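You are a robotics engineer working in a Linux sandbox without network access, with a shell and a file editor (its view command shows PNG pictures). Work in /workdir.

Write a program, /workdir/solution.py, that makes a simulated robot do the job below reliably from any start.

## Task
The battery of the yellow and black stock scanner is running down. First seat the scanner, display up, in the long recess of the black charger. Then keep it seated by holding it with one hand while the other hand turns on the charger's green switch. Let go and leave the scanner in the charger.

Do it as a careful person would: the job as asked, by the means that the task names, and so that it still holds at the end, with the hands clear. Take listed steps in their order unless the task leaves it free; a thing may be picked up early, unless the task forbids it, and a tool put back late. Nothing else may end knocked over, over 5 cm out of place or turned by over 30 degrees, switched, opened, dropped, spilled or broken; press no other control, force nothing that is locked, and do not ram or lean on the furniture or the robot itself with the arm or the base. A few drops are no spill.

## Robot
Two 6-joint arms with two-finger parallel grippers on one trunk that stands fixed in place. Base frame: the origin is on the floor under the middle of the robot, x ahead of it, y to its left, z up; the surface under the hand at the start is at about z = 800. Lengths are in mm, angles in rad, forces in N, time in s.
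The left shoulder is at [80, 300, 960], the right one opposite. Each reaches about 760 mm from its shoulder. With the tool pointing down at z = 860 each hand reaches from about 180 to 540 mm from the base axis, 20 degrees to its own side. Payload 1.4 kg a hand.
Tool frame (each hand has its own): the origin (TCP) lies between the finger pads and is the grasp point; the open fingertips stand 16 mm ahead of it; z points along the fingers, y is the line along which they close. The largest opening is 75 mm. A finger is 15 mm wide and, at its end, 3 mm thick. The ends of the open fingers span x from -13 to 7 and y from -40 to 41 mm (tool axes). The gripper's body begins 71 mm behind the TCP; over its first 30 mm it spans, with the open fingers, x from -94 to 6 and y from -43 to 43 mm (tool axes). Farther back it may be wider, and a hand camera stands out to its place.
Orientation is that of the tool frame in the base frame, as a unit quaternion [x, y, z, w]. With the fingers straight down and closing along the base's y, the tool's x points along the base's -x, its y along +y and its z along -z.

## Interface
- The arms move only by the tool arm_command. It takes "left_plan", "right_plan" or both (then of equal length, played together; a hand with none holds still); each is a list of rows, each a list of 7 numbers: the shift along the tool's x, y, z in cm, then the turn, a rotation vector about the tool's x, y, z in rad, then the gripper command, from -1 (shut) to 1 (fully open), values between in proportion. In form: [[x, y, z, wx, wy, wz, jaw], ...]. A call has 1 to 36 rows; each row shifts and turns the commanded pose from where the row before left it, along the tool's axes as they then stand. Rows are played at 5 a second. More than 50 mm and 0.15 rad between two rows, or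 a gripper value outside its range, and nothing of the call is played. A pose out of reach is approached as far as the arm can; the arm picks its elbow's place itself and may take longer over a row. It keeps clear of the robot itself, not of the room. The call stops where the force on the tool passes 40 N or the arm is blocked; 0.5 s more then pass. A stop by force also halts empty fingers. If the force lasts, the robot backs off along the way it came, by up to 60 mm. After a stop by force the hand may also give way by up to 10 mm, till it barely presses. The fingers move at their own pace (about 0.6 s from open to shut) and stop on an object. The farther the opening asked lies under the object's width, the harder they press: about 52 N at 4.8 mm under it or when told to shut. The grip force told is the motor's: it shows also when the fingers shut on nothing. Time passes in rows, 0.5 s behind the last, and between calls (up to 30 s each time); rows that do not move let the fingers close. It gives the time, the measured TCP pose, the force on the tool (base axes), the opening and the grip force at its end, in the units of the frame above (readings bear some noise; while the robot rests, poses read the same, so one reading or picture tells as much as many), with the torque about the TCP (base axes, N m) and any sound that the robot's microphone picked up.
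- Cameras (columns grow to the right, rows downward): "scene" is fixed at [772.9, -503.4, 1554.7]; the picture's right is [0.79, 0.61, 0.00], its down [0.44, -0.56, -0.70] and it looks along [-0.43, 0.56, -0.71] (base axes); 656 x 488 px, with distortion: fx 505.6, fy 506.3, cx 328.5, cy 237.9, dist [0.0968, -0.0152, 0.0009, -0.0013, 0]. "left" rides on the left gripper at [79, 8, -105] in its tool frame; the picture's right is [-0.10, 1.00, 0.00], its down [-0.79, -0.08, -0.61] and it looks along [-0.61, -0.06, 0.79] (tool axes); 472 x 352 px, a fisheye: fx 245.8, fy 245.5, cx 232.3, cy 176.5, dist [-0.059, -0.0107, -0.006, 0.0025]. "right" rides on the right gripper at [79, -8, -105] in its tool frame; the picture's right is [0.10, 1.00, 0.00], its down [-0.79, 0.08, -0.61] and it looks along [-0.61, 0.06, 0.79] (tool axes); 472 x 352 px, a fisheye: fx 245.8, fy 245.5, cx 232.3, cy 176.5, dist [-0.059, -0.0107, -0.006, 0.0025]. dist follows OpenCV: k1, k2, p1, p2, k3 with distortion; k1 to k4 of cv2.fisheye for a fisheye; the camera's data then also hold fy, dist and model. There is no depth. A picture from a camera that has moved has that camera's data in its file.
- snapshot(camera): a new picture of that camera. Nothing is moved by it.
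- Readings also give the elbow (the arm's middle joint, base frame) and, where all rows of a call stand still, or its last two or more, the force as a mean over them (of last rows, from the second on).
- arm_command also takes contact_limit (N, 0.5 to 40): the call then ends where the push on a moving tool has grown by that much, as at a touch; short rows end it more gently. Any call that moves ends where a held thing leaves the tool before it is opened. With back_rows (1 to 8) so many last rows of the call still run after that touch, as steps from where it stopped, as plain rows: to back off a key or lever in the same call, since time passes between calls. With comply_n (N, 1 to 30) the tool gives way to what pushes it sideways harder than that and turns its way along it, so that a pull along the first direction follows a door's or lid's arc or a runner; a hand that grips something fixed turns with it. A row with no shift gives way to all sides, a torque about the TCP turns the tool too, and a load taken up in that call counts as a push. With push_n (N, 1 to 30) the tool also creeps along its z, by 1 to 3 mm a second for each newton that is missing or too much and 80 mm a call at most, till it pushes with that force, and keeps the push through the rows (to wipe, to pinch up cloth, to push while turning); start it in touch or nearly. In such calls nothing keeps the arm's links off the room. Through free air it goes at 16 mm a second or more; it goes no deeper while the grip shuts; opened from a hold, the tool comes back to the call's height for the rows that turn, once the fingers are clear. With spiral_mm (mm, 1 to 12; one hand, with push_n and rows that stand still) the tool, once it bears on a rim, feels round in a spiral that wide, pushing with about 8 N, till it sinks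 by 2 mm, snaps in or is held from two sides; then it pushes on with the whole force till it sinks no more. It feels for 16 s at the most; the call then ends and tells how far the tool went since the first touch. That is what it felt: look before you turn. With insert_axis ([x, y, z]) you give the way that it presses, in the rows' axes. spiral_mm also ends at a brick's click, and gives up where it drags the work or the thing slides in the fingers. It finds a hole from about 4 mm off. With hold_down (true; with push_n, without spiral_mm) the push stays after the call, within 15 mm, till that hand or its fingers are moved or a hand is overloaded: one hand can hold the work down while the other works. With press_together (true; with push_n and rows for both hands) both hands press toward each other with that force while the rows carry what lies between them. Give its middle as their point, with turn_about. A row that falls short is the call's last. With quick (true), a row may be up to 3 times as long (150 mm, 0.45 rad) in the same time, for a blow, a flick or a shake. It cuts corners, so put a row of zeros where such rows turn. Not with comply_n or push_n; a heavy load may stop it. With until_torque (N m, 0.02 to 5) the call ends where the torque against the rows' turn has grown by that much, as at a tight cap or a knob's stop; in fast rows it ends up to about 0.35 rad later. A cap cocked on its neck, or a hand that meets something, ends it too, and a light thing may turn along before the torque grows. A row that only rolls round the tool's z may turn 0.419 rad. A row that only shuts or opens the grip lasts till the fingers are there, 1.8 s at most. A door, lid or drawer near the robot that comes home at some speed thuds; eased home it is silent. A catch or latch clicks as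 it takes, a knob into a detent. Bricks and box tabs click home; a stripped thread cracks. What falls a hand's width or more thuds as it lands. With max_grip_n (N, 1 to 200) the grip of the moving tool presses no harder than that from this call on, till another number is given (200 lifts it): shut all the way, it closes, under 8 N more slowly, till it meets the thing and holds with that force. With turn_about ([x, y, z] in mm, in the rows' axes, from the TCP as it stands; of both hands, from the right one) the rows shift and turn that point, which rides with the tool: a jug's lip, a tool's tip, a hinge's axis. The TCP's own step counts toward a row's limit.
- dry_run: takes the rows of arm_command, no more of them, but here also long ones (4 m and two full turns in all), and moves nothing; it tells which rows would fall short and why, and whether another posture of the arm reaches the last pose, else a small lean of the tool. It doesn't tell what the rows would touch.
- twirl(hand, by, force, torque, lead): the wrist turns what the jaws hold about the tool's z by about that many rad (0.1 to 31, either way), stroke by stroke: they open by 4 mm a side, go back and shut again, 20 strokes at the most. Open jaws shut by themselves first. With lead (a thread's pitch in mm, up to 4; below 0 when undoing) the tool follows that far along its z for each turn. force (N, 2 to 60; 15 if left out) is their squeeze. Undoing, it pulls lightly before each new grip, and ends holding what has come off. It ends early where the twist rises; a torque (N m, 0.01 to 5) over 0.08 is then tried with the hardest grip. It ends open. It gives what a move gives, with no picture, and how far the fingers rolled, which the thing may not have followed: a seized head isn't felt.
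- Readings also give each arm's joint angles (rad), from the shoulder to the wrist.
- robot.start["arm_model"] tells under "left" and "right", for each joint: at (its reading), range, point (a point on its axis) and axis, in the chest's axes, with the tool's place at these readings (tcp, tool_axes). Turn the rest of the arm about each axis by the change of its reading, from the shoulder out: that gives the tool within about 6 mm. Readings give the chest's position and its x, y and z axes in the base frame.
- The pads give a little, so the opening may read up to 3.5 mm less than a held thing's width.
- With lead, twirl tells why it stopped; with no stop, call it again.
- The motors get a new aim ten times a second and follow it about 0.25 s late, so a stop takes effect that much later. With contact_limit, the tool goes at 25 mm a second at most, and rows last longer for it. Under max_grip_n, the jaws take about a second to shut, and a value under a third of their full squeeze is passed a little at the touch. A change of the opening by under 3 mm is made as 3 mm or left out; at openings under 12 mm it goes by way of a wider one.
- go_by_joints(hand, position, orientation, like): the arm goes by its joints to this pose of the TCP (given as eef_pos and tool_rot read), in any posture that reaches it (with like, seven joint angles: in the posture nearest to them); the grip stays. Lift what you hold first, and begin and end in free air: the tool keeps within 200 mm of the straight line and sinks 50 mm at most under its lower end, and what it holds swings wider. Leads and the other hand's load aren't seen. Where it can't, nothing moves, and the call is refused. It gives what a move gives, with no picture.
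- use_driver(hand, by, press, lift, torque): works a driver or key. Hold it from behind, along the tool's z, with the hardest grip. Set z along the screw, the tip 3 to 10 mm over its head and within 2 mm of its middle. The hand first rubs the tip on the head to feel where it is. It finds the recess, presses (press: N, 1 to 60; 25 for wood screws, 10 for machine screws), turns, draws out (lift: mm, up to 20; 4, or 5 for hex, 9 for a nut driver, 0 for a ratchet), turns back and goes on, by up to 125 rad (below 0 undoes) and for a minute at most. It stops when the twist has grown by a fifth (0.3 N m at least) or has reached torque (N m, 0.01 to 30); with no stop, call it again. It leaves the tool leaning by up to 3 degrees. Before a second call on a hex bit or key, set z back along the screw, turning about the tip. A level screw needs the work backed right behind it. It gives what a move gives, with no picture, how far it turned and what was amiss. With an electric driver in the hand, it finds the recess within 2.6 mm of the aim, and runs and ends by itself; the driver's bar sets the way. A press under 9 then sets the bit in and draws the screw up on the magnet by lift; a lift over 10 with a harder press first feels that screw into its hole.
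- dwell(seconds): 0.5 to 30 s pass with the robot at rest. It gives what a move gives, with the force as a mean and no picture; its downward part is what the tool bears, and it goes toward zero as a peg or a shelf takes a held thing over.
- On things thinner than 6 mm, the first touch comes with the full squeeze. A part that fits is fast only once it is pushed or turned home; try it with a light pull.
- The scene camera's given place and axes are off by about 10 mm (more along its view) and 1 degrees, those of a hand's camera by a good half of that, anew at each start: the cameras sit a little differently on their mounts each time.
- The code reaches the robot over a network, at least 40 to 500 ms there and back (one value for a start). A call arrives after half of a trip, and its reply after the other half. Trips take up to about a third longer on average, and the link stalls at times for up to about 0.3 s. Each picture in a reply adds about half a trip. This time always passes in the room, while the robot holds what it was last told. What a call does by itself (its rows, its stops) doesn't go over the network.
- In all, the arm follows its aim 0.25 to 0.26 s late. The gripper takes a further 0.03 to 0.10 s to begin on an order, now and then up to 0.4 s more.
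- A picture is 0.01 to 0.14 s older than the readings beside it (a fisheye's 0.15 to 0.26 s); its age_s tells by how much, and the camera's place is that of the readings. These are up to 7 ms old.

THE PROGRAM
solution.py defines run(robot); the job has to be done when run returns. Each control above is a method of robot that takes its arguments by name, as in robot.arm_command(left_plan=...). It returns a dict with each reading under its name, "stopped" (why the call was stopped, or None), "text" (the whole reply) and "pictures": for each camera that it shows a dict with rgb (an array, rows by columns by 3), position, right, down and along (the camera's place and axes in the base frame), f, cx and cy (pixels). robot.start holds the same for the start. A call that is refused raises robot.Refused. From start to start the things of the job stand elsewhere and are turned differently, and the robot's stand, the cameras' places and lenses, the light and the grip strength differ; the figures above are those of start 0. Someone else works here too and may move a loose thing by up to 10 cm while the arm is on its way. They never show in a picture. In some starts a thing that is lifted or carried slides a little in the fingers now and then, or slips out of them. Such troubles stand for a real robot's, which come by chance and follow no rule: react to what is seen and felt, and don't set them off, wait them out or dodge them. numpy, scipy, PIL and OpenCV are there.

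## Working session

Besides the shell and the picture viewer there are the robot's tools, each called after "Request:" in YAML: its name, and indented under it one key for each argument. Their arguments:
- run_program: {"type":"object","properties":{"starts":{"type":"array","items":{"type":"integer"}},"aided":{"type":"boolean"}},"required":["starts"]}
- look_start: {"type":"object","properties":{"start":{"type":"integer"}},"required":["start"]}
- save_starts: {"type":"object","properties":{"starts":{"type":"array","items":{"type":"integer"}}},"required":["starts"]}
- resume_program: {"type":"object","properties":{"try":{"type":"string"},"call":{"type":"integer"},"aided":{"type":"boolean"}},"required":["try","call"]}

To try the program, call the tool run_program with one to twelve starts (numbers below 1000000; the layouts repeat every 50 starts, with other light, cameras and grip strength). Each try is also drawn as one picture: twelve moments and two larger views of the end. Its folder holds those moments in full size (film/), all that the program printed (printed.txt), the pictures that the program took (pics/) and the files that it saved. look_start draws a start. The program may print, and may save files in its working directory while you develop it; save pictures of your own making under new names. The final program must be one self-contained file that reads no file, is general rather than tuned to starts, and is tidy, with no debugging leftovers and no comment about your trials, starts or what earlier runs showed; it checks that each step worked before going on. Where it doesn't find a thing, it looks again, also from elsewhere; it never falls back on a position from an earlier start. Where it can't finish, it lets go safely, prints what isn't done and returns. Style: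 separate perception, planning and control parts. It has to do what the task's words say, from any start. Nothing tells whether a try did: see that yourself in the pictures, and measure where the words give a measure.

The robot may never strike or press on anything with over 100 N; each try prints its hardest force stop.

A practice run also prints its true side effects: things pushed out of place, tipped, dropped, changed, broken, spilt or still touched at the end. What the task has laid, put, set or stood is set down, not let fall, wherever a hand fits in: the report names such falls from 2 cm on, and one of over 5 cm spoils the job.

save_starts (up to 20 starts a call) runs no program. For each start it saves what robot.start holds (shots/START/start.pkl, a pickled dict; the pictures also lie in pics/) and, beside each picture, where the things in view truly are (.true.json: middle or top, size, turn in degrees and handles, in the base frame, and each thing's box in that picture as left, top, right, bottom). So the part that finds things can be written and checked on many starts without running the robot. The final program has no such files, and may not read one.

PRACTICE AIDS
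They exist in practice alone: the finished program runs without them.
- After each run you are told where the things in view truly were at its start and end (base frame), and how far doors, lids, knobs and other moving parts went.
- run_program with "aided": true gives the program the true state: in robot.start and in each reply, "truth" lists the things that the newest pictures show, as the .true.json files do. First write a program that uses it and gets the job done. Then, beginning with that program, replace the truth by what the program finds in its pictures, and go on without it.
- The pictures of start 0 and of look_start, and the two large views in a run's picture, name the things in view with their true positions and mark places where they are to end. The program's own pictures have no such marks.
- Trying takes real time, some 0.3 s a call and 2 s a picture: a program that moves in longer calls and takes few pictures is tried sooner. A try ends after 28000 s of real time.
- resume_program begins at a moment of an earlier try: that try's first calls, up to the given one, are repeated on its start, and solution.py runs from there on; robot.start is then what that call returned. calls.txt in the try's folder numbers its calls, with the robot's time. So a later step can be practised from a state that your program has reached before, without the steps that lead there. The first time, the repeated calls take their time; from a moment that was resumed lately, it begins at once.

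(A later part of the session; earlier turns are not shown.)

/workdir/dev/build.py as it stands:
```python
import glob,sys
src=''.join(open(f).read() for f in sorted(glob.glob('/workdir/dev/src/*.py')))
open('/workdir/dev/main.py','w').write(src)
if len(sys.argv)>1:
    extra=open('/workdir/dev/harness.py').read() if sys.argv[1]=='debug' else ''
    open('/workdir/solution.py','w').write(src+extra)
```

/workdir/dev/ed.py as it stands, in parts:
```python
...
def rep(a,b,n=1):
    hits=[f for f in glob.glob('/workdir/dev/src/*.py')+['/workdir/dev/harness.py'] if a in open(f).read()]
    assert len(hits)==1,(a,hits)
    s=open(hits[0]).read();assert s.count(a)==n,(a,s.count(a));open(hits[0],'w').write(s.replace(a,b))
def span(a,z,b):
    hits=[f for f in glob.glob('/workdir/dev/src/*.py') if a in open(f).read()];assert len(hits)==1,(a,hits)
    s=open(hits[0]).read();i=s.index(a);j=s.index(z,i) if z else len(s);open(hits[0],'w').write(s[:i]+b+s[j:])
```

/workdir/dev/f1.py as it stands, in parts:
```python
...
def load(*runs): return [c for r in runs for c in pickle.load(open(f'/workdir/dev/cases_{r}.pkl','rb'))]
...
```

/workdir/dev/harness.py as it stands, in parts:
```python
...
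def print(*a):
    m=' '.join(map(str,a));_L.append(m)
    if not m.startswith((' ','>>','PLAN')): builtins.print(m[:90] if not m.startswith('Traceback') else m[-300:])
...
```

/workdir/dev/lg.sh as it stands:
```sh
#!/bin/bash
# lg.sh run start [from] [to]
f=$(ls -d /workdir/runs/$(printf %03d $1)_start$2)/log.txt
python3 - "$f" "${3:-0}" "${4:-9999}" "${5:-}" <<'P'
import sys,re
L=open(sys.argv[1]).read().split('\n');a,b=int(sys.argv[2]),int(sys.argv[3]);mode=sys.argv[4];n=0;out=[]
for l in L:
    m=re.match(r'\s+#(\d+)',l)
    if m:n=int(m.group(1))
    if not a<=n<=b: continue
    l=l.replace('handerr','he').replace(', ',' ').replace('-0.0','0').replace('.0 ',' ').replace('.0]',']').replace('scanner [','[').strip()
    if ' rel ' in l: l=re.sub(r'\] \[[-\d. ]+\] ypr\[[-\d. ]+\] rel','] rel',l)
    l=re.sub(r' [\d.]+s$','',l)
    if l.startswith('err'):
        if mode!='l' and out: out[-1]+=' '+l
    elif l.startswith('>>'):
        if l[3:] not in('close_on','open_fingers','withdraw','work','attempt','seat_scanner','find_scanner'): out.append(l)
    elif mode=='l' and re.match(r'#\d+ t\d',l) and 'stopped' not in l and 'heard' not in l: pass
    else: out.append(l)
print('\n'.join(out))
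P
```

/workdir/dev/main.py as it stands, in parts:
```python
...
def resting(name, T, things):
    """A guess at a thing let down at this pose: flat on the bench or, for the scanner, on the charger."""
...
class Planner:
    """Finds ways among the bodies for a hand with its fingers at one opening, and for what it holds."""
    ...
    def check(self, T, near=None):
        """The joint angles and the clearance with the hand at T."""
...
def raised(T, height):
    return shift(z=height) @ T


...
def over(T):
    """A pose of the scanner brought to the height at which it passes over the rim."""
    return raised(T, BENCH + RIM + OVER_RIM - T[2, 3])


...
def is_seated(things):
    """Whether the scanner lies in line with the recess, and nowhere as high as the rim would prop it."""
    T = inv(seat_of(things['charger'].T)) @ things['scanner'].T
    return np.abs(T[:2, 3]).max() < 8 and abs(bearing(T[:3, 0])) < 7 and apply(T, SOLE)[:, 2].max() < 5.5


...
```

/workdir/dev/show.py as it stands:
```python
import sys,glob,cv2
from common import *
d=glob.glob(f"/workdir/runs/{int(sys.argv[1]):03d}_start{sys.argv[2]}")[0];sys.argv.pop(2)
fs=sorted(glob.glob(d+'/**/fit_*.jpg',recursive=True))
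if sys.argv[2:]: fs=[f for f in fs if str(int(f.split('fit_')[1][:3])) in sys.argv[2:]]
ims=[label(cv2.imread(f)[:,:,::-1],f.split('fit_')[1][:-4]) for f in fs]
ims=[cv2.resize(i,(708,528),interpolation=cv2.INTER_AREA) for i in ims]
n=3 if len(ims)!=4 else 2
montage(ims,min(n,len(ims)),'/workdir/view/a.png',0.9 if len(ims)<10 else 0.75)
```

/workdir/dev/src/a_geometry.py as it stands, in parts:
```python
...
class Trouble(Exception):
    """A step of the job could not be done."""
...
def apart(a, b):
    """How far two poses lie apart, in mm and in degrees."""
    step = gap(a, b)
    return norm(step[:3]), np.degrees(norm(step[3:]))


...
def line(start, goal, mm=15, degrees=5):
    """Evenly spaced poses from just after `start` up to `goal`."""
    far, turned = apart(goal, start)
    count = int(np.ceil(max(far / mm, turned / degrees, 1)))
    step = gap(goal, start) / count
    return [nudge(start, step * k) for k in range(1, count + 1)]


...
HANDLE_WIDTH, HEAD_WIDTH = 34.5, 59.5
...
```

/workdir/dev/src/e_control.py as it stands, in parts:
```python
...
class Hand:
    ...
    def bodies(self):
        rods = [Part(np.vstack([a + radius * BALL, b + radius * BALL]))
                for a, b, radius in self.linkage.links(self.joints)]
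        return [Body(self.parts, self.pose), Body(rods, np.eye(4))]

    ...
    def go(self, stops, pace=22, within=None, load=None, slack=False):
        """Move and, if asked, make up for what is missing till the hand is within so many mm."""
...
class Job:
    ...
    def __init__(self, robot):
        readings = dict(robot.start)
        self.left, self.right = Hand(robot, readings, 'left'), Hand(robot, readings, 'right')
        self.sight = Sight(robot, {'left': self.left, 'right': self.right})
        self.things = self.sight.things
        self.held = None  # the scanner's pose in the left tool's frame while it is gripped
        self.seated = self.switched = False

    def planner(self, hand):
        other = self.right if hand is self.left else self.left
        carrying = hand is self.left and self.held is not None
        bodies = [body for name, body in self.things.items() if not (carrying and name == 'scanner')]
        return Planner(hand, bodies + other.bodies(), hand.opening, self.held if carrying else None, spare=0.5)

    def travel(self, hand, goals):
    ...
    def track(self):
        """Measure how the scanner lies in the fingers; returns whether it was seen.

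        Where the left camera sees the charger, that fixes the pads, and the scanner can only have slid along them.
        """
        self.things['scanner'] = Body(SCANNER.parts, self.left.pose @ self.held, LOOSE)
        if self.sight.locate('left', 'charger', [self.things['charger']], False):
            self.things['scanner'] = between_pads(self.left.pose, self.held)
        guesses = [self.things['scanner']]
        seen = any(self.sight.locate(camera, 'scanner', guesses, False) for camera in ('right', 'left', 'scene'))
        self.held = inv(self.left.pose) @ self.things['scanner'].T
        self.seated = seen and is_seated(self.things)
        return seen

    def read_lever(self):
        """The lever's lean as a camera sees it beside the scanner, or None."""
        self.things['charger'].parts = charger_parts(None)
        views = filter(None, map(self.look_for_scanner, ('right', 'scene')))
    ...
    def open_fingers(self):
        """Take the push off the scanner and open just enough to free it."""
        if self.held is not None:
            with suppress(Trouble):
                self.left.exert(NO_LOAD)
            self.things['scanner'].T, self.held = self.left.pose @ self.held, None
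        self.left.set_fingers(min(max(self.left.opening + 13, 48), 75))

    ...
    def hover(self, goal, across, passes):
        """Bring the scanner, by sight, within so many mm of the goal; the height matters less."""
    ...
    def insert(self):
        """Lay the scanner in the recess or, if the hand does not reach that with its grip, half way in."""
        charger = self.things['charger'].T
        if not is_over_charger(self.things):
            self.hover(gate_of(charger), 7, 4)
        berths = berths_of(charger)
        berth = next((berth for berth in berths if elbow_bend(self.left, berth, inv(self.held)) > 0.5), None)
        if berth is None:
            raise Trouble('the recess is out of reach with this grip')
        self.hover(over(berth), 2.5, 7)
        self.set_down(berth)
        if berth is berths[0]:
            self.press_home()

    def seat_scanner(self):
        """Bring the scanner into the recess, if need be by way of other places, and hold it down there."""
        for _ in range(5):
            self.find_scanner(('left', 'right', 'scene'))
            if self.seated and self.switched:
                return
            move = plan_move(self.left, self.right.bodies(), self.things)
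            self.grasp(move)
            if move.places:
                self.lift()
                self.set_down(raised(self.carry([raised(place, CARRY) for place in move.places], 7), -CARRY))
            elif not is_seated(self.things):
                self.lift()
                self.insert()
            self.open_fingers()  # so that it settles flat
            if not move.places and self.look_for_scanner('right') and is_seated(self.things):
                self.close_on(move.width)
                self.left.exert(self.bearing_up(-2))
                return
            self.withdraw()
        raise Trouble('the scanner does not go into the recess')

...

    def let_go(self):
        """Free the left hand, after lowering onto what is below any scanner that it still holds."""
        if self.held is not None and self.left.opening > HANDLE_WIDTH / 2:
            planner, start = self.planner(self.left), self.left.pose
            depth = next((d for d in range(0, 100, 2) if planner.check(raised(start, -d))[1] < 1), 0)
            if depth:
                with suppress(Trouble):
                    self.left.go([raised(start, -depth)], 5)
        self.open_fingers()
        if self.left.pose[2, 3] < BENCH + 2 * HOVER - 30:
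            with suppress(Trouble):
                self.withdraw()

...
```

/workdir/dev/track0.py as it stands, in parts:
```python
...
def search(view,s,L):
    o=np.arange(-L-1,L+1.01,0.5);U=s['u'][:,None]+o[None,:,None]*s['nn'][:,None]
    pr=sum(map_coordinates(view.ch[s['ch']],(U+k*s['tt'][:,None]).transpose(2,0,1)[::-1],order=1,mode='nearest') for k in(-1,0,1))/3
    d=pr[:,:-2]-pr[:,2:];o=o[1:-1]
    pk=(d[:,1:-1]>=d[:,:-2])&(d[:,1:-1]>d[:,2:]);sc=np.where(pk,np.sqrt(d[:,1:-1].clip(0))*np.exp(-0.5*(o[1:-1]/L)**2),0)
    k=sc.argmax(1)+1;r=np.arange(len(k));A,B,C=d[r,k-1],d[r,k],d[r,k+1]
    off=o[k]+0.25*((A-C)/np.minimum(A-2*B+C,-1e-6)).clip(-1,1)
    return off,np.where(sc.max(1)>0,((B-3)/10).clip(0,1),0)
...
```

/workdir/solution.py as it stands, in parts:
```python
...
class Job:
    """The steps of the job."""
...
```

```bash
cd /workdir/dev; ./lg.sh 16 205 86 135 | cut -c1-175 | grep -v "look left charger" | head -60; python3 show.py 16 205 60 63 65 82 85 88 91 94 97 
```

```text
#86 t155 left 6r  pos[639.7 47.3 886.5] F[-1.1 2 15.8] op35.1 g55.3 q3 1.648 err [3 1 7.4 0.6 -0.9 -0.3]
#88 look right [132/0.80 5/1.00 59/0.92] rel [3 2 41.4] ypr[-0.1 -1.5 1.1] he[-12.1 -5.3 -4.5 -2.6 -0.5 -0.6]
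#89 t158 left 6r  pos[639.7 49.1 885.9] F[-1.4 2.1 16] op35.1 g55.2 q3 1.648 err [4 4.6 7 0.3 -0.8 0.8]
#91 look right [133/0.80 5/1.00 59/0.92] rel [3.2 6 41.4] ypr[0.8 -1.3 1.6] he[-12.1 -5.2 -4.6 -2.6 -0.5 -0.6]
#92 t162 left 7r  pos[639.3 48.6 885.4] F[-1.5 3.4 17.8] op35.1 g55 q3 1.649 err [4.2 7.2 7.1 0.6 -0.6 0.7]
#93 t164 left 9r  pos[639.9 49.5 889.6] F[-0.4 1 4] op35.1 g55.3 q3 1.648 err [0.6 0.9 4.2 0.1 -0.2 0.1]
#94 t166 left 3r  pos[639.9 49.4 889.6] F[-0.8 1.1 3.7] op48.1 g0 q3 1.648
#95 look right [126/0.78 6/1.00 43/0.90] rel [1.6 0.7 26.1] ypr[-1.1 -0.4 0.9] he[-12.1 -6.2 -4.9 -2.4 -0.5 -0.6]
#96 t168 left 3r  pos[639.9 49.2 889.6] F[-1.9 1.9 2.3] op0 g41.2 q3 1.648
TROUBLE ('the fingers did not close on the scanner',)
>> let_go
#97 t169 left 3r  pos[640.1 49.2 889.9] F[-1.7 0.5 3.7] op48.2 g0 q3 1.648
#98 t172 left 13r  pos[602.9 48.2 964.2] F[5.5 -1.4 -1] op48.2 g0 q3 1.775 err [-0.5 -0.8 0.6 0 0.2 -0.2]
>> watch
#99 look left [21/0.91 0/0.00 59/0.69] rel [3 1.6 25.9] ypr[-0.2 -0.3 0.4] he[-2.9 -11.3 -8.2 6 4.2 0.6]
PLAN grip [-45 0 21] ypr[0 -44 0] open 47 place []
>> grasp
#100 t175 left 3r  pos[602.8 48.2 964.2] F[4.5 -2.3 -1.8] op48.2 g0.2 q3 1.775
#101 t178 left 14r  pos[622.5 48.9 919.8] F[-7 2.7 -1.8] op48.2 g0 q3 0.967 err [-1.4 -1.3 -0.8 0 0 -0.1]
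#102 look left [176/0.81 0/0.00 67/0.77] rel [4.8 1.2 24.5] ypr[0.3 -0.8 -0.5] he[-4.2 -12.3 -4.7 5.1 2.9 -2.7]
#103 t181 left 5r  pos[626.8 51.1 913.5] F[-6.8 4.4 -1.1] op48.2 g0.1 q3 0.881 err [0 0.8 -1.2 0.2 0.3 0.1]
#104 look left [180/0.81 0/0.00 72/0.82] rel [4.8 1.3 24.5] ypr[0.2 -0.7 -0.3] he[-4.9 -9.7 -4.4 5.2 3 -2.6]
#105 t183 left 7r  pos[637.5 47.9 887.8] F[-1.1 0.5 1.4] op48.2 g0 q3 0.869 err [0.8 0.2 2 -0.1 -0.3 0.1]
#106 look left [204/0.77 0/0.00 55/0.60] [204/0.77 0/0.00 55/0.60] [175/0.76 0/0.00 37/0.35] [198/0.77 0/0.00 30/0.27] [158/0.74 0/0.00 32/0.26] rel [3.3 1.5 25.1] ypr[0.5 -0.
#107 t188 left 8r  pos[648.2 50.3 848] F[-6.8 2.4 -0.1] op48.2 g0.2 q3 0.838 err [-0.5 0.5 -2.5 0.2 0.4 -0.2]
#108 t189 left 3r  pos[648.6 48.5 851.7] F[-7.3 3.5 0.3] op48.2 g0.1 q3 0.827 err [-0.1 -1.3 1.1 0 0.1 0]
#109 t190 left 3r  pos[649.1 47.9 852.4] F[-2 1.6 0.6] op35.6 g54.9 q3 0.819
#110 t192 left 3r  pos[649 47.5 852.2] F[0.6 0.2 1] op35.6 g54.6 q3 0.819 err [-0.1 -0.4 -0.2 0 -0.1 0]
#111 t193 left 3r  pos[648.8 47.3 851.8] F[-1.6 1.3 1.1] op48.6 g0.1 q3 0.808
#112 look right [131/0.81 10/1.00 45/0.92] rel [3 1.3 24.5] ypr[-0.2 -0.8 0.6] he[-11.1 -5.5 -5 -2.5 -0.4 -0.5]
#113 t195 left 3r  pos[648.9 47.6 851.7] F[-2 -0.1 1.4] op35.6 g55.6 q3 0.808
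#114 t197 left 4r  pos[648.8 47.7 850.8] F[6.8 -3.2 3.9] op35.6 g54.9 q3 0.803 err [-0.1 0.1 -0.9 0 0.1 0]
>> switch_on
#116 look right [137/0.84 10/0.91 44/0.86] rel [2.6 0.3 24.8] ypr[0.1 -0.7 0.2] he[-10.7 -5.6 -4.8 -2.5 -0.3 -0.4]
>> push_lever
#117 t200 right 3r  pos[570.9 -119.8 977.3] F[0 0.2 0.2] op0 g37.3 q3 0.759
#118 t206 right 30r  pos[580.1 -35.8 887.4] F[-0.6 -0.4 1.6] op0 g36.8 q3 1.431 err [2.8 -1.7 4.9 0.1 -0.6 -0.3]
#119 look right charger [147/0.81 0/0.00] [681.4 39.2 800] ypr[-0.3 0 0] he[-10.3 -6.7 -5.5 -2.9 0.7 -0.9]
#120 t209 right 8r  pos[584.6 -14.3 860.3] F[-4.7 -2.2 0.8] op0 g37.4 q3 1.389 err [-1.5 -1.1 -1.8 -0.2 0.2 -0.4]
#121 t210 right 3r  pos[586.6 -13.5 861] F[-5.8 -1.1 1.3] op0 g36.6 q3 1.377 err [0.5 -0.3 -1.2 -0.1 0 0]
#122 look right charger [126/0.89 0/0.00] [681.4 39.2 800] ypr[-0.3 0 0] he[-9.1 -6 -6.7 -3 0.6 -0.7]
#123 t212 right 4r  pos[596.5 -9.4 859.1] F[-5.7 -2 1.6] op0 g37.2 q3 1.312 err [2 0 0.9 -0.1 -0.5 -0.3]
#124 t214 right 3r  pos[594.7 -10.2 856.8] F[-2.8 -1.1 1.4] op0 g36.9 q3 1.312 err [0.2 -0.8 -1.4 -0.4 -0.1 0]
#125 t215 right 3r  pos[594.5 -9.3 857.2] F[-2.8 -1.7 1.2] op0 g37.3 q3 1.316 err [0 0.1 -1 0.2 0.1 -0.1]
#126 look right charger [139/0.90 0/0.00] [681.4 39.2 800] ypr[-0.3 0 0] he[-9.4 -6.6 -6.5 -3 0.6 -0.6]
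#127 t217 right 3r  pos[595.3 -8.8 856.5] F[-4.7 -2.5 0.7] op0 g36.8 q3 1.319 err [0.8 0 -1.1 -0.1 -0.4 -0.1]
#128 t219 right 8r  pos[602.8 -8.8 858.4] F[-9.3 -3.3 2.6] op0 g36.8 q3 1.222 err [-4.6 0.1 0.5 0.1 1.1 0.6]
#129 t221 right 7r  pos[604.1 -8.6 858.8] F[-12.7 -4.3 4] op0 g37.1 q3 1.166 err [-10.5 0.4 0.9 0.7 2.5 1.5]
#130 t223 right 7r  pos[627.5 -9.7 864.4] F[-4 -2.3 2.3] op0 g37 q3 1.136  {'heard': 'click'} err [11.8 -0.6 5.7 -0.6 -3.1 -1.1]
#131 t225 right 5r  pos[626 -14.3 866.5] F[5.4 2 -1.8] op0 g37.1 q3 1.162 err [0.6 -2.3 -0.2 0 -0.1 -0.1]
#132 t228 right 11r  pos[601.8 -41.4 895.8] F[5.9 1.6 -1.6] op0 g36.5 q3 1.368 err [0.5 -0.9 2.2 0.1 -0.1 -0.2]
>> watch
#133 t234 right 29r  pos[577.9 -112.6 967.7] F[-2.2 -0.7 -2.3] op0 g36.9 q3 0.726 err [0.7 -1.7 -6.5 0 0.6 -0.4]
>> read_lever
#134 look right [118/0.75 21/0.70 46/0.81] rel [3.5 2 24] ypr[-0.7 -0.7 0.5] he[-10.2 -6.9 -4.9 -2.5 0 -0.5]
LEVER 26.0
>> let_go
#135 t236 left 4r  pos[649.4 47.3 851.8] F[-1.8 0.9 1.7] op35.6 g54.6 q3 0.796 err [0.8 -0.5 1.2 0 -0.1 0]
```

View /workdir/view/a.png

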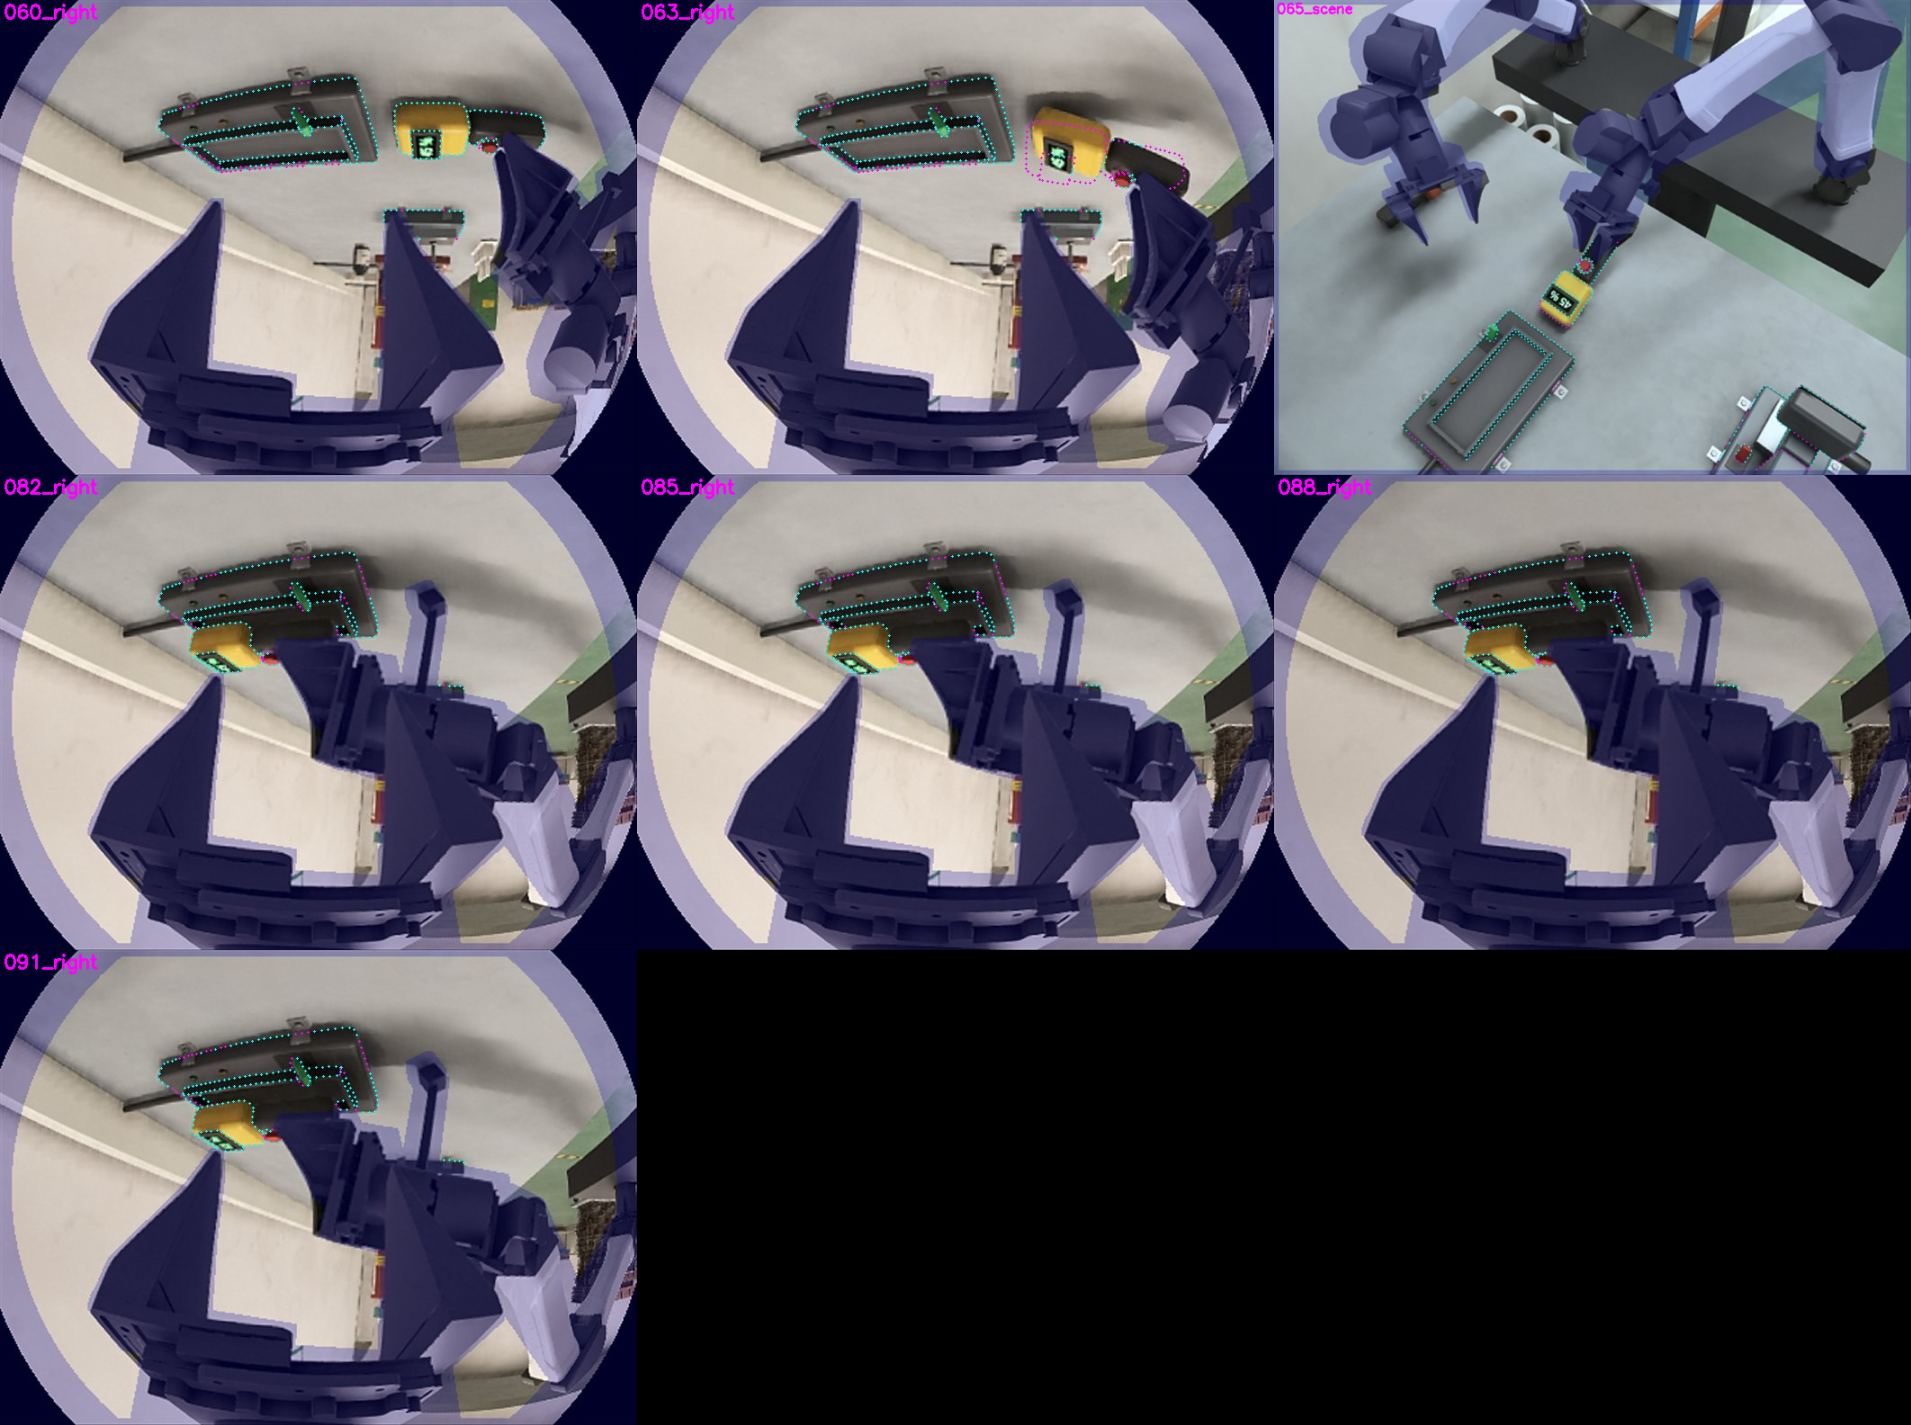

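```bash
cd /workdir/dev; cat > sl.py <<'E'
import re,glob,pickle,numpy as np
from scipy.spatial.transform import Rotation as R
for d in sorted(glob.glob('/workdir/runs/01[3-6]_*')):
    try: L=open(d+'/log.txt').read().split('\n');log=pickle.load(open(d+'/log.pkl','rb'))
    except Exception: continue
    def tool(n):
        for k in range(n,-1,-1):
            r=log[k][2]
            if 'left_eef_pos' in r:
                T=np.eye(4);T[:3,:3]=R.from_quat(r['left_tool_rot']).as_matrix();T[:3,3]=r['left_eef_pos'];return T,r['left_opening']
    last=None;g0=None;out=[];n=0
    for l in L:
        m=re.match(r'\s+#(\d+)',l)
        if m:n=int(m.group(1))
        if l.startswith('>> lift'): g0=np.linalg.inv(last)@tool(n)[0];out.append([])
        if l.startswith(('>> open_f','TROUBLE')):
            if g0 is not None and 'left the' in l: out[-1].append('OUT')
            g0=None
        m=re.search(r'look \w+ scanner .*?\] \[([-\d., ]+)\] ypr\[([-\d., ]+)\] rel',l)
        if m:
            last=np.eye(4);last[:3,3]=eval(m.group(1));last[:3,:3]=R.from_euler('ZYX',eval(m.group(2)),degrees=True).as_matrix()
            if g0 is not None:
                g=np.linalg.inv(last)@tool(n)[0];dr=np.degrees(R.from_matrix(g[:3,:3]@g0[:3,:3].T).as_rotvec())
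                out[-1].append(f'{g[0,3]-g0[0,3]:.0f},{g[2,3]-g0[2,3]:.0f},{dr[1]:.0f}')
    print(d[14:],' | '.join(' '.join(o) for o in out))
E
python3 sl.py
```

```text
014_start61 1,1,-0 6,3,0 7,3,0 7,2,-4 6,2,-4 5,1,-3
014_start64 2,3,0 3,-6,3 3,-1,3 3,-2,3 9,1,3 9,1,2 | 2,3,-1 6,3,-1 5,3,-1 5,3,0
014_start66 -2,-0,1 OUT | 3,3,-1 OUT | 1,0,-0 1,3,-0 3,4,-0 3,5,-1 | 2,2,-1 OUT | 1,2,-1 1,1,-5 -0,2,-5 1,3,-4 -1,1,-4
014_start68 0,0,-0 | -0,2,-0 4,7,-2 8,8,-2 8,8,-2 | 1,2,-1 5,3,0 3,3,0 2,2,0 1,2,1
014_start73 1,1,-1 | 0,1,-0 3,1,-0 1,0,-1 3,2,-1 2,3,-0
014_start85 -3,-3,2 | 0,2,-0 1,2,-0 -0,0,0 -2,0,0 -2,1,0 | 3,2,-0 3,0,-0 3,1,-0 4,-1,0
015_start103 1,0,-0 | 2,2,-1 OUT | 1,2,-0 1,2,-3 4,4,-7 4,5,-7 3,3,-7
015_start113 3,1,0 | -0,1,-0 -4,-5,0 -4,-5,0 -7,-5,1 -8,-5,1 | 5,1,-1 4,-1,-0 4,-2,-0
015_start115 -1,0,-1 3,5,-1 3,4,-1 3,5,-1 | 2,1,-1 3,-0,-1 2,-1,-0
015_start117 3,-1,-0 | 1,1,-1 5,1,-1 5,2,-2 4,2,-2 | 3,1,-1 OUT | 3,2,-1 6,2,-1 6,2,-0 4,2,0
015_start124 0,-0,-1 | 3,1,-0 3,2,-0 1,1,0 -1,2,-0 -2,0,0
015_start126 -0,0,-1 | 1,3,-0 1,2,-0 1,3,-1 0,1,-0 -2,2,-0 -2,2,-0 | 3,2,-1 4,1,-0 5,1,-0 4,0,0
015_start130 2,3,0 | 0,1,-1 2,1,-1 1,2,-1 | 2,2,-1 3,0,-1 3,1,-1 2,-1,-0
015_start137 -2,2,1 | 2,2,-1 2,2,-1 1,1,0 1,1,-0 -1,0,-0
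015_start138 0,1,-1 OUT | -1,1,-0 | 2,1,-4 7,6,-6 9,8,-10 9,11,-10 9,6,-9
015_start149 OUT | -0,-0,-0 | 2,24,-1 OUT | -0,1,-1 OUT | 2,2,-1 -0,3,-1 0,1,0 0,0,-0 | 3,1,-1 4,0,-1 2,-1,-1
016_start126 -0,1,-0 | 2,0,-1 OUT | 2,2,-0 -0,2,-1 2,2,-0 | 3,1,-2 2,1,-2 4,2,-2 1,2,-2
016_start201 -0,-0,-0 -11,3,-3 -12,4,-2 -11,6,-1 -11,6,-2 -12,6,-1
016_start204 3,-1,-1 OUT | 1,-1,-0 2,4,-2 2,3,-6 1,5,-6 1,2,-5
016_start205 -0,-0,0 OUT | -1,2,-0 | 4,27,-0 -2,21,-15 -4,24,-24 -4,24,-26 -2,26,-32 -2,26,-33 -4,23,-33 -5,22,-32 -5,22,-32 -6,21,-33
016_start206 -0,1,-1 0,-5,4 1,-5,4 3,-1,5 2,-3,4 2,-4,5
016_start208 2,2,0 | 1,2,0 3,1,-0 2,1,1 2,1,0 1,0,1
016_start219 OUT | 2,1,-0 4,4,-1 4,4,-1 4,3,-1 2,3,-0
016_start220 5,26,0 OUT | 4,3,0 OUT | 4,3,-0 | OUT | 3,0,-0 OUT | 0,-0,-1 2,-1,-1 0,2,-0 -1,2,-0 -1,1,-0 -1,1,0
016_start221 1,1,0 5,8,-4 5,8,-4 7,9,-3 7,9,-3 6,9,-3 6,10,-3 6,8,-3
016_start222 1,1,-0 | 3,1,-0 2,0,-1 2,2,-1 2,1,-1 3,1,-0
016_start225 -0,2,-0 | 1,2,-1 1,1,-4 0,9,-12 1,8,-12 1,6,-12
016_start227 4,3,-0 | OUT | OUT | 3,0,-0 1,-3,-2 1,-1,-2 1,-1,-2 1,-3,-1
```

```bash
cd /workdir/dev; cat > m32.py <<'E'
from ed import *
rep('''        self.held = None  # the scanner's pose in the left tool's frame while it is gripped
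''','''        self.held = self.taken = None  # the gripped scanner's pose in the left tool's frame: now, and at first
''')
rep('''    def planner(self, hand):
''','''    def planner(self, hand, laden=True):
''')
rep('''        return Planner(hand, bodies + other.bodies(), hand.opening, self.held if carrying else None, spare=0.5)
''','''        held = self.held if carrying and laden else None
        return Planner(hand, bodies + other.bodies(), hand.opening, held, spare=0.5)
''')
rep('''        self.seated = seen and is_seated(self.things)
        return seen
''','''        self.seated = seen and is_seated(self.things)
        far, turned = apart(inv(self.held), inv(self.taken))
        if far > 19 or turned > 18:
            raise Trouble('the scanner has slid too far in the fingers')
        return seen
''')
rep('''        self.held = inv(self.left.pose) @ self.things['scanner'].T

    def grasp''','''        self.held = self.taken = inv(self.left.pose) @ self.things['scanner'].T

    def grasp''')
rep('''        self.hover(over(berth), 2.5, 7)
''','''        self.hover(over(berth), 2.5, 7)
        if self.planner(self.left, laden=False).check(berth @ inv(self.held))[1] < -3:
            raise Trouble('the hand has no room at the recess with this grip')
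''')
span('    def let_go(self):','        self.open_fingers()\n        if self.left.pose','''    def lower(self):
        """Lower the held scanner onto what is below it, as far as the hand has room."""
        start, planner = self.left.pose, self.planner(self.left, laden=False)
        rest = resting('scanner', start @ self.held, self.things).T @ inv(self.held)
        way = line(start, raised(start, min(rest[2, 3] - start[2, 3], 0)), 2)
        free = list(itertools.takewhile(lambda T: planner.check(T)[1] > 1, way))
        if free:
            self.left.go(free[-1:], 5)

    def let_go(self):
        """Free the left hand, after putting down any scanner that it still holds aloft."""
        if self.held is not None and not self.seated and self.left.opening > HANDLE_WIDTH / 2:
            with suppress(Trouble):
                self.lower()
''')
E
python3 m32.py; python3 build.py debug; sed -n '/def lower/,/def attempt/p' src/e_control.py; ./lg.sh 16 220 0 100 | cut -c1-150 | grep -A12 -B6 TROUBLE | sed -n 20,75p
```

```text
    def lower(self):
        """Lower the held scanner onto what is below it, as far as the hand has room."""
        start, planner = self.left.pose, self.planner(self.left, laden=False)
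        rest = resting('scanner', start @ self.held, self.things).T @ inv(self.held)
        way = line(start, raised(start, min(rest[2, 3] - start[2, 3], 0)), 2)
        free = list(itertools.takewhile(lambda T: planner.check(T)[1] > 1, way))
        if free:
            self.left.go(free[-1:], 5)

    def let_go(self):
        """Free the left hand, after putting down any scanner that it still holds aloft."""
        if self.held is not None and not self.seated and self.left.opening > HANDLE_WIDTH / 2:
            with suppress(Trouble):
                self.lower()
        self.open_fingers()
        if self.left.pose[2, 3] < BENCH + 2 * HOVER - 30:
            with suppress(Trouble):
                self.withdraw()

    def attempt(self):
--
>> lift
#26 t59 left 8r  pos[377.2 78.5 846.7] F[-1.6 0.7 -2.5] op35.4 g53 q3 1.377 err [-2.3 2.7 1.1 0.6 0.6 0]
#27 look left charger [71/0.82 0/0.00] [691.3 4.6 800] ypr[0.8 0 0] he[4.4 1.4 -1.2 0.9 -0.2 1.1]
#28 look right [163/0.62 28/0.82 6/0.13] NOT FOUND
#29 look left [69/0.80 0/0.00 214/0.92] rel [-330.1 102.3 1.8] ypr[130 -1.1 -0.2] he[1.7 1.9 1.7 1 0.1 0.9]
#30 t63 left 36r  pos[378.7 76.9 851.4] F[0.1 -0.6 0.7] op0 g42.2 q3 1.372 stopped in row 1 (left hand): the held thing left the tool; the commanded p
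TROUBLE ('the left hand was stopped: stopped in row 1 (left hand): the held thing left the tool; the commanded pose is now the measured one',)
>> let_go
#31 t65 left 3r  pos[378.1 75.2 852.6] F[2.5 -1.7 0.5] op0 g43.1 q3 1.361 err [-0.6 -1.7 1.2 -0.2 0.2 -0.5]
#32 t66 left 3r  pos[378.6 75.4 852.3] F[-0.2 0.3 -0.1] op48.1 g0 q3 1.361
#33 t70 left 12r  pos[378.8 76.2 926.6] F[-0.7 1.2 -1.9] op48.1 g0.1 q3 1.133 err [0.2 0.8 -0.7 0.1 0.2 0]
>> watch
#34 look left [58/0.92 0/0.00 153/0.89] rel [-330.2 100.8 0] ypr[130.1 0 0] he[2 2.1 1.3 0.5 -0.4 1.2]
PLAN grip [-34 0 22] ypr[180 0 0] open 64 place [466.3 1.5 800] ypr[25.8 0 0]
>> grasp
#35 t73 left 3r  pos[378.9 75.7 926.8] F[1.5 -1.1 -1.1] op64 g0.1 q3 1.133
#36 t75 left 5r  pos[378.6 74.7 886.9] F[0.9 -0.6 1.3] op64 g0.2 q3 1.292 err [-0.6 0 1.2 0.1 -0.2 0]
#37 look left [35/0.83 0/0.00 177/0.91] rel [-330.8 101.1 0] ypr[130.2 0 0] he[0.9 2.2 1.7 0.4 -0.5 1.2]
#38 t77 left 3r  pos[379 73.9 885.4] F[-3.6 3.3 -0.7] op64 g0 q3 1.286 err [-0.4 -0.4 0 -0.2 0.2 0.1]
--
>> lift
#44 t88 left 8r  pos[379.7 73.7 842.9] F[-0.3 0.9 -3.5] op35.6 g54.9 q3 1.377 err [0.1 0.1 -1.5 0.2 0.3 0]
#45 look left charger [75/0.82 0/0.00] [691.3 4.6 800] ypr[0.8 0 0] he[4.5 2.6 -0.9 0.8 -0.5 1.3]
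#46 look right [172/0.66 29/0.85 22/0.48] NOT FOUND
#47 look left [78/0.86 0/0.00 228/0.97] rel [-327.2 98.9 22.1] ypr[130.1 -0.5 -0.1] he[5.5 2.6 -1.7 1.1 -0.5 1.4]
#48 t96 left 36r  pos[405.5 29.7 854] F[0.9 1.3 0.4] op0 g42.1 q3 1.213 stopped in row 20 (left hand): the held thing left the tool; the commanded pos
TROUBLE ('the left hand was stopped: stopped in row 20 (left hand): the held thing left the tool; the commanded pose is now the measured one',)
>> let_go
#49 t98 left 3r  pos[404.6 30.4 853.9] F[-4.4 4.5 -0.6] op0 g42.4 q3 1.211 err [-0.9 0.7 -0.1 0 0.4 -0.3]
#50 t100 left 3r  pos[405.1 30.9 854.1] F[-0.1 0.1 0] op48.3 g0.1 q3 1.213
#51 t104 left 12r  pos[404.8 30.2 928.7] F[-3 2.8 -0.4] op48.3 g0.1 q3 0.953 err [-0.1 -0.7 -0.4 0 0 0]
>> watch
#52 look left [100/0.90 0/0.00 126/0.79] rel [-285.8 71.2 0] ypr[88.3 0 0] he[2 2.8 0.8 0.3 -0.1 1]
PLAN grip [-34 0 22] ypr[180 0 0] open 64 place [466.3 1.5 800] ypr[25.8 0 0]
>> grasp
#53 t107 left 3r  pos[405.1 30.3 928.8] F[0.6 0.7 -0.6] op64.5 g0 q3 0.953
#54 t109 left 6r  pos[399.5 36.7 884.4] F[0.6 -0.8 1] op64.5 g0 q3 1.117 err [-1.1 -0.2 -1.5 0 0.1 -0.2]
#55 look left [104/0.90 0/0.00 186/0.95] rel [-284.8 71.7 0] ypr[88.8 0 0] he[2.3 3.1 1 -0.2 -0.2 0.4]
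#56 t112 left 3r  pos[400.9 38.3 885.6] F[-4.6 4.3 -0.4] op64.5 g0 q3 1.1 err [-0.6 1 -0.4 0.1 0.2 0.1]
--
#81 t167 left 8r  pos[414.5 -8.7 818.5] F[-0.8 -0.8 2] op63.7 g0.1 q3 1.548 err [-1.1 2.7 -2.1 0 0.1 0.5]
#82 t169 left 3r  pos[414.4 -10.2 818.5] F[-2.2 3.3 1.7] op63.7 g0 q3 1.546 err [-1.2 1.2 -2.1 0.3 0.4 -0.3]
#83 t170 left 3r  pos[415.5 -11.8 821.3] F[-1.9 3.8 0.1] op63.7 g0.1 q3 1.534 err [-0.1 -0.4 0.6 0 0.3 -0.1]
#84 t172 left 3r  pos[416.1 -12.6 821.8] F[-2.1 3.7 0.4] op35.6 g54.9 q3 1.532
>> lift
#85 t174 left 8r  pos[420.1 -12.4 856.7] F[1.4 -2.2 -0.5] op0 g0.1 q3 1.496 stopped in row 8 (left hand): the held thing left the tool; the commanded 
TROUBLE ('the left hand was stopped: stopped in row 8 (left hand): the held thing left the tool; the commanded pose is now the measured one',)
>> let_go
#86 t176 left 3r  pos[418.6 -12 856.4] F[0 0.9 -0.3] op0 g42.7 q3 1.496 err [-1.5 0.4 -0.2 0.2 0.2 0]
#87 t178 left 3r  pos[418.7 -12 856.4] F[0.5 1.5 -0.8] op48.6 g0.1 q3 1.496
#88 t181 left 12r  pos[406.5 -17.9 927.6] F[0.7 -1.3 -2.4] op48.6 g0.1 q3 1.323 err [-1.2 -0.3 -3.6 0.2 0.4 -0.1]
>> watch
#89 look left [103/0.82 90/0.80 87/0.66] rel [-236 6.5 0] ypr[27.1 0 0] he[1.5 1.6 0.5 0.7 -0.1 1.4]
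PLAN grip [-54 0 21] ypr[0 -53 0] open 64 place []
>> grasp
```

```bash
cd /workdir/dev; python3 build.py debug; cat >> /workdir/solution.py <<'E'

_h0=Job.hover
def _h(s,goal,across,passes):
    _h0(s,goal,across,passes)
    done=s.__dict__.setdefault('_inj',set());key=(across,round(goal[0,3]/30))
    if key not in done:
        done.add(key);raise Trouble('INJECTED')
Job.hover=_h
E
```

```text
(no output)
```

Request:
run_program:
  starts: [228,213]
  aided: true

```text
start 228: the program ran to its end; ended at 212 s after 117 calls; force stops 0; side effects: none; picture: runs/017_start228/film.png
truly, at the start (base frame, mm): stock scanner middle [398.0, 164.0, 818.0], turned 42.0 degrees; scanner cradle top [638.0, 0.0, 825.0], turned -90.0 degrees; scanner charger power switch middle [577.0, -55.0, 839.0], turned to -0.0 degrees (shut 0.0, open 56.0); stock scanner scan button middle [408.0, 154.0, 836.0], slid to -0.0 (shut 0.0, open 4.0); thickness gauge lifting knob middle [445.0, 420.0, 908.0], slid to -0.0 (shut 0.0, open 18.0); thickness gauge zero button middle [451.0, 356.0, 988.0], slid to -0.0 (shut 0.0, open 4.0); thickness gauge power switch middle [497.0, 340.0, 844.0], turned to -0.0 degrees (shut 0.0, open 56.0); infrared thermometer middle [557.0, -437.0, 818.0], turned 90.0 degrees; infrared thermometer measure button middle [572.0, -437.0, 836.0], slid to -0.0 (shut 0.0, open 4.0); marker filter middle [280.0, 586.0, 850.0], turned 90.0 degrees; mixing bench third drawer middle [375.0, -67.0, 691.0], slid to 0.0 (shut 0.0, open 330.0); marker filter middle [280.0, 629.0, 850.0], turned 90.0 degrees; marker filter middle [280.0, 672.0, 850.0], turned 90.0 degrees; marker filter middle [280.0, 715.0, 850.0], turned 90.0 degrees
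truly, at the end (base frame, mm): stock scanner middle [635.0, 2.0, 843.0], turned -90.0 degrees; scanner cradle top [638.0, 0.0, 825.0], turned -90.0 degrees; scanner charger power switch middle [593.0, -55.0, 839.0], turned to 56.0 degrees (shut 0.0, open 56.0); stock scanner scan button middle [621.0, 2.0, 861.0], slid to -0.0 (shut 0.0, open 4.0); thickness gauge zero button middle [451.0, 356.0, 988.0], slid to -0.0 (shut 0.0, open 4.0); thickness gauge power switch middle [497.0, 340.0, 844.0], turned to -0.0 degrees (shut 0.0, open 56.0); infrared thermometer middle [557.0, -437.0, 818.0], turned 90.0 degrees; thickness gauge lifting knob middle [445.0, 420.0, 908.0], slid to -0.0 (shut 0.0, open 18.0)
truly, parts that move: scanner charger power switch turns from 0 (shut) to 56 (open) degrees: -0 at the start, -0 to 56 on the way, 56 at the end; stock scanner scan button slides from 0 (shut) to 4 (open) mm: -0 at the start, -0 to -0 on the way, -0 at the end; thickness gauge lifting knob slides from 0 (shut) to 18 (open) mm: -0 at the start, -0 to -0 on the way, -0 at the end; thickness gauge zero button slides from 0 (shut) to 4 (open) mm: -0 at the start, -0 to -0 on the way, -0 at the end; thickness gauge power switch turns from 0 (shut) to 56 (open) degrees: -0 at the start, -0 to -0 on the way, -0 at the end; infrared thermometer measure button slides from 0 (shut) to 4 (open) mm: -0 at the start, -0 to -0 on the way, -0 at the end; mixing bench third drawer slides from 0 (shut) to 330 (open) mm: 0 at the start, 0 to 0 on the way, 0 at the end
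TROUBLE ('INJECTED',)
TROUBLE ('INJECTED',)
Done: the scanner is seated and the charger is on.

start 213: the program ran to its end; ended at 319 s after 206 calls; force stops 0; side effects: none; picture: runs/017_start213/film.png
truly, at the start (base frame, mm): stock scanner middle [322.0, 123.0, 818.0], turned 17.0 degrees; scanner cradle top [638.0, -100.0, 825.0], turned -90.0 degrees; scanner charger power switch middle [577.0, -155.0, 839.0], turned to -0.0 degrees (shut 0.0, open 56.0); thickness gauge lifting knob middle [445.0, 320.0, 908.0], slid to -0.0 (shut 0.0, open 18.0); thickness gauge zero button middle [451.0, 256.0, 988.0], slid to -0.0 (shut 0.0, open 4.0); marker filter middle [280.0, 486.0, 850.0], turned 90.0 degrees; stock scanner scan button middle [326.0, 109.0, 836.0], slid to -0.0 (shut 0.0, open 4.0); thickness gauge power switch middle [497.0, 240.0, 844.0], turned to -0.0 degrees (shut 0.0, open 56.0); infrared thermometer middle [523.0, -470.0, 818.0], turned 90.0 degrees; infrared thermometer measure button middle [538.0, -470.0, 836.0], slid to -0.0 (shut 0.0, open 4.0); marker filter middle [280.0, 529.0, 850.0], turned 90.0 degrees; mixing bench third drawer middle [375.0, -167.0, 691.0], slid to 0.0 (shut 0.0, open 330.0); marker filter middle [280.0, 572.0, 850.0], turned 90.0 degrees; ink bottle middle [645.0, 560.0, 854.0], turned -99.0 degrees
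truly, at the end (base frame, mm): stock scanner middle [642.0, -103.0, 843.0], turned -89.0 degrees; scanner cradle top [638.0, -100.0, 825.0], turned -90.0 degrees; scanner charger power switch middle [593.0, -155.0, 839.0], turned to 56.0 degrees (shut 0.0, open 56.0); thickness gauge zero button middle [451.0, 256.0, 988.0], slid to -0.0 (shut 0.0, open 4.0); stock scanner scan button middle [627.0, -103.0, 861.0], slid to -0.0 (shut 0.0, open 4.0); thickness gauge lifting knob middle [445.0, 320.0, 908.0], slid to -0.0 (shut 0.0, open 18.0); thickness gauge power switch middle [497.0, 240.0, 844.0], turned to -0.0 degrees (shut 0.0, open 56.0); infrared thermometer middle [523.0, -470.0, 818.0], turned 90.0 degrees; marker filter middle [280.0, 486.0, 850.0], turned 90.0 degrees; marker filter middle [280.0, 529.0, 850.0], turned 90.0 degrees
truly, parts that move: scanner charger power switch turns from 0 (shut) to 56 (open) degrees: -0 at the start, -0 to 56 on the way, 56 at the end; thickness gauge lifting knob slides from 0 (shut) to 18 (open) mm: -0 at the start, -0 to -0 on the way, -0 at the end; thickness gauge zero button slides from 0 (shut) to 4 (open) mm: -0 at the start, -0 to -0 on the way, -0 at the end; stock scanner scan button slides from 0 (shut) to 4 (open) mm: -0 at the start, -0 to -0 on the way, -0 at the end; thickness gauge power switch turns from 0 (shut) to 56 (open) degrees: -0 at the start, -0 to -0 on the way, -0 at the end; infrared thermometer measure button slides from 0 (shut) to 4 (open) mm: -0 at the start, -0 to -0 on the way, -0 at the end; mixing bench third drawer slides from 0 (shut) to 330 (open) mm: 0 at the start, 0 to 0 on the way, 0 at the end
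TROUBLE ('INJECTED',)
TROUBLE ('INJECTED',)
TROUBLE ('the scanner has slid too far in the fingers',)
TROUBLE ('the scanner has slid too far in the fingers',)
TROUBLE ('INJECTED',)
Done: the scanner is seated and the charger is on.
```

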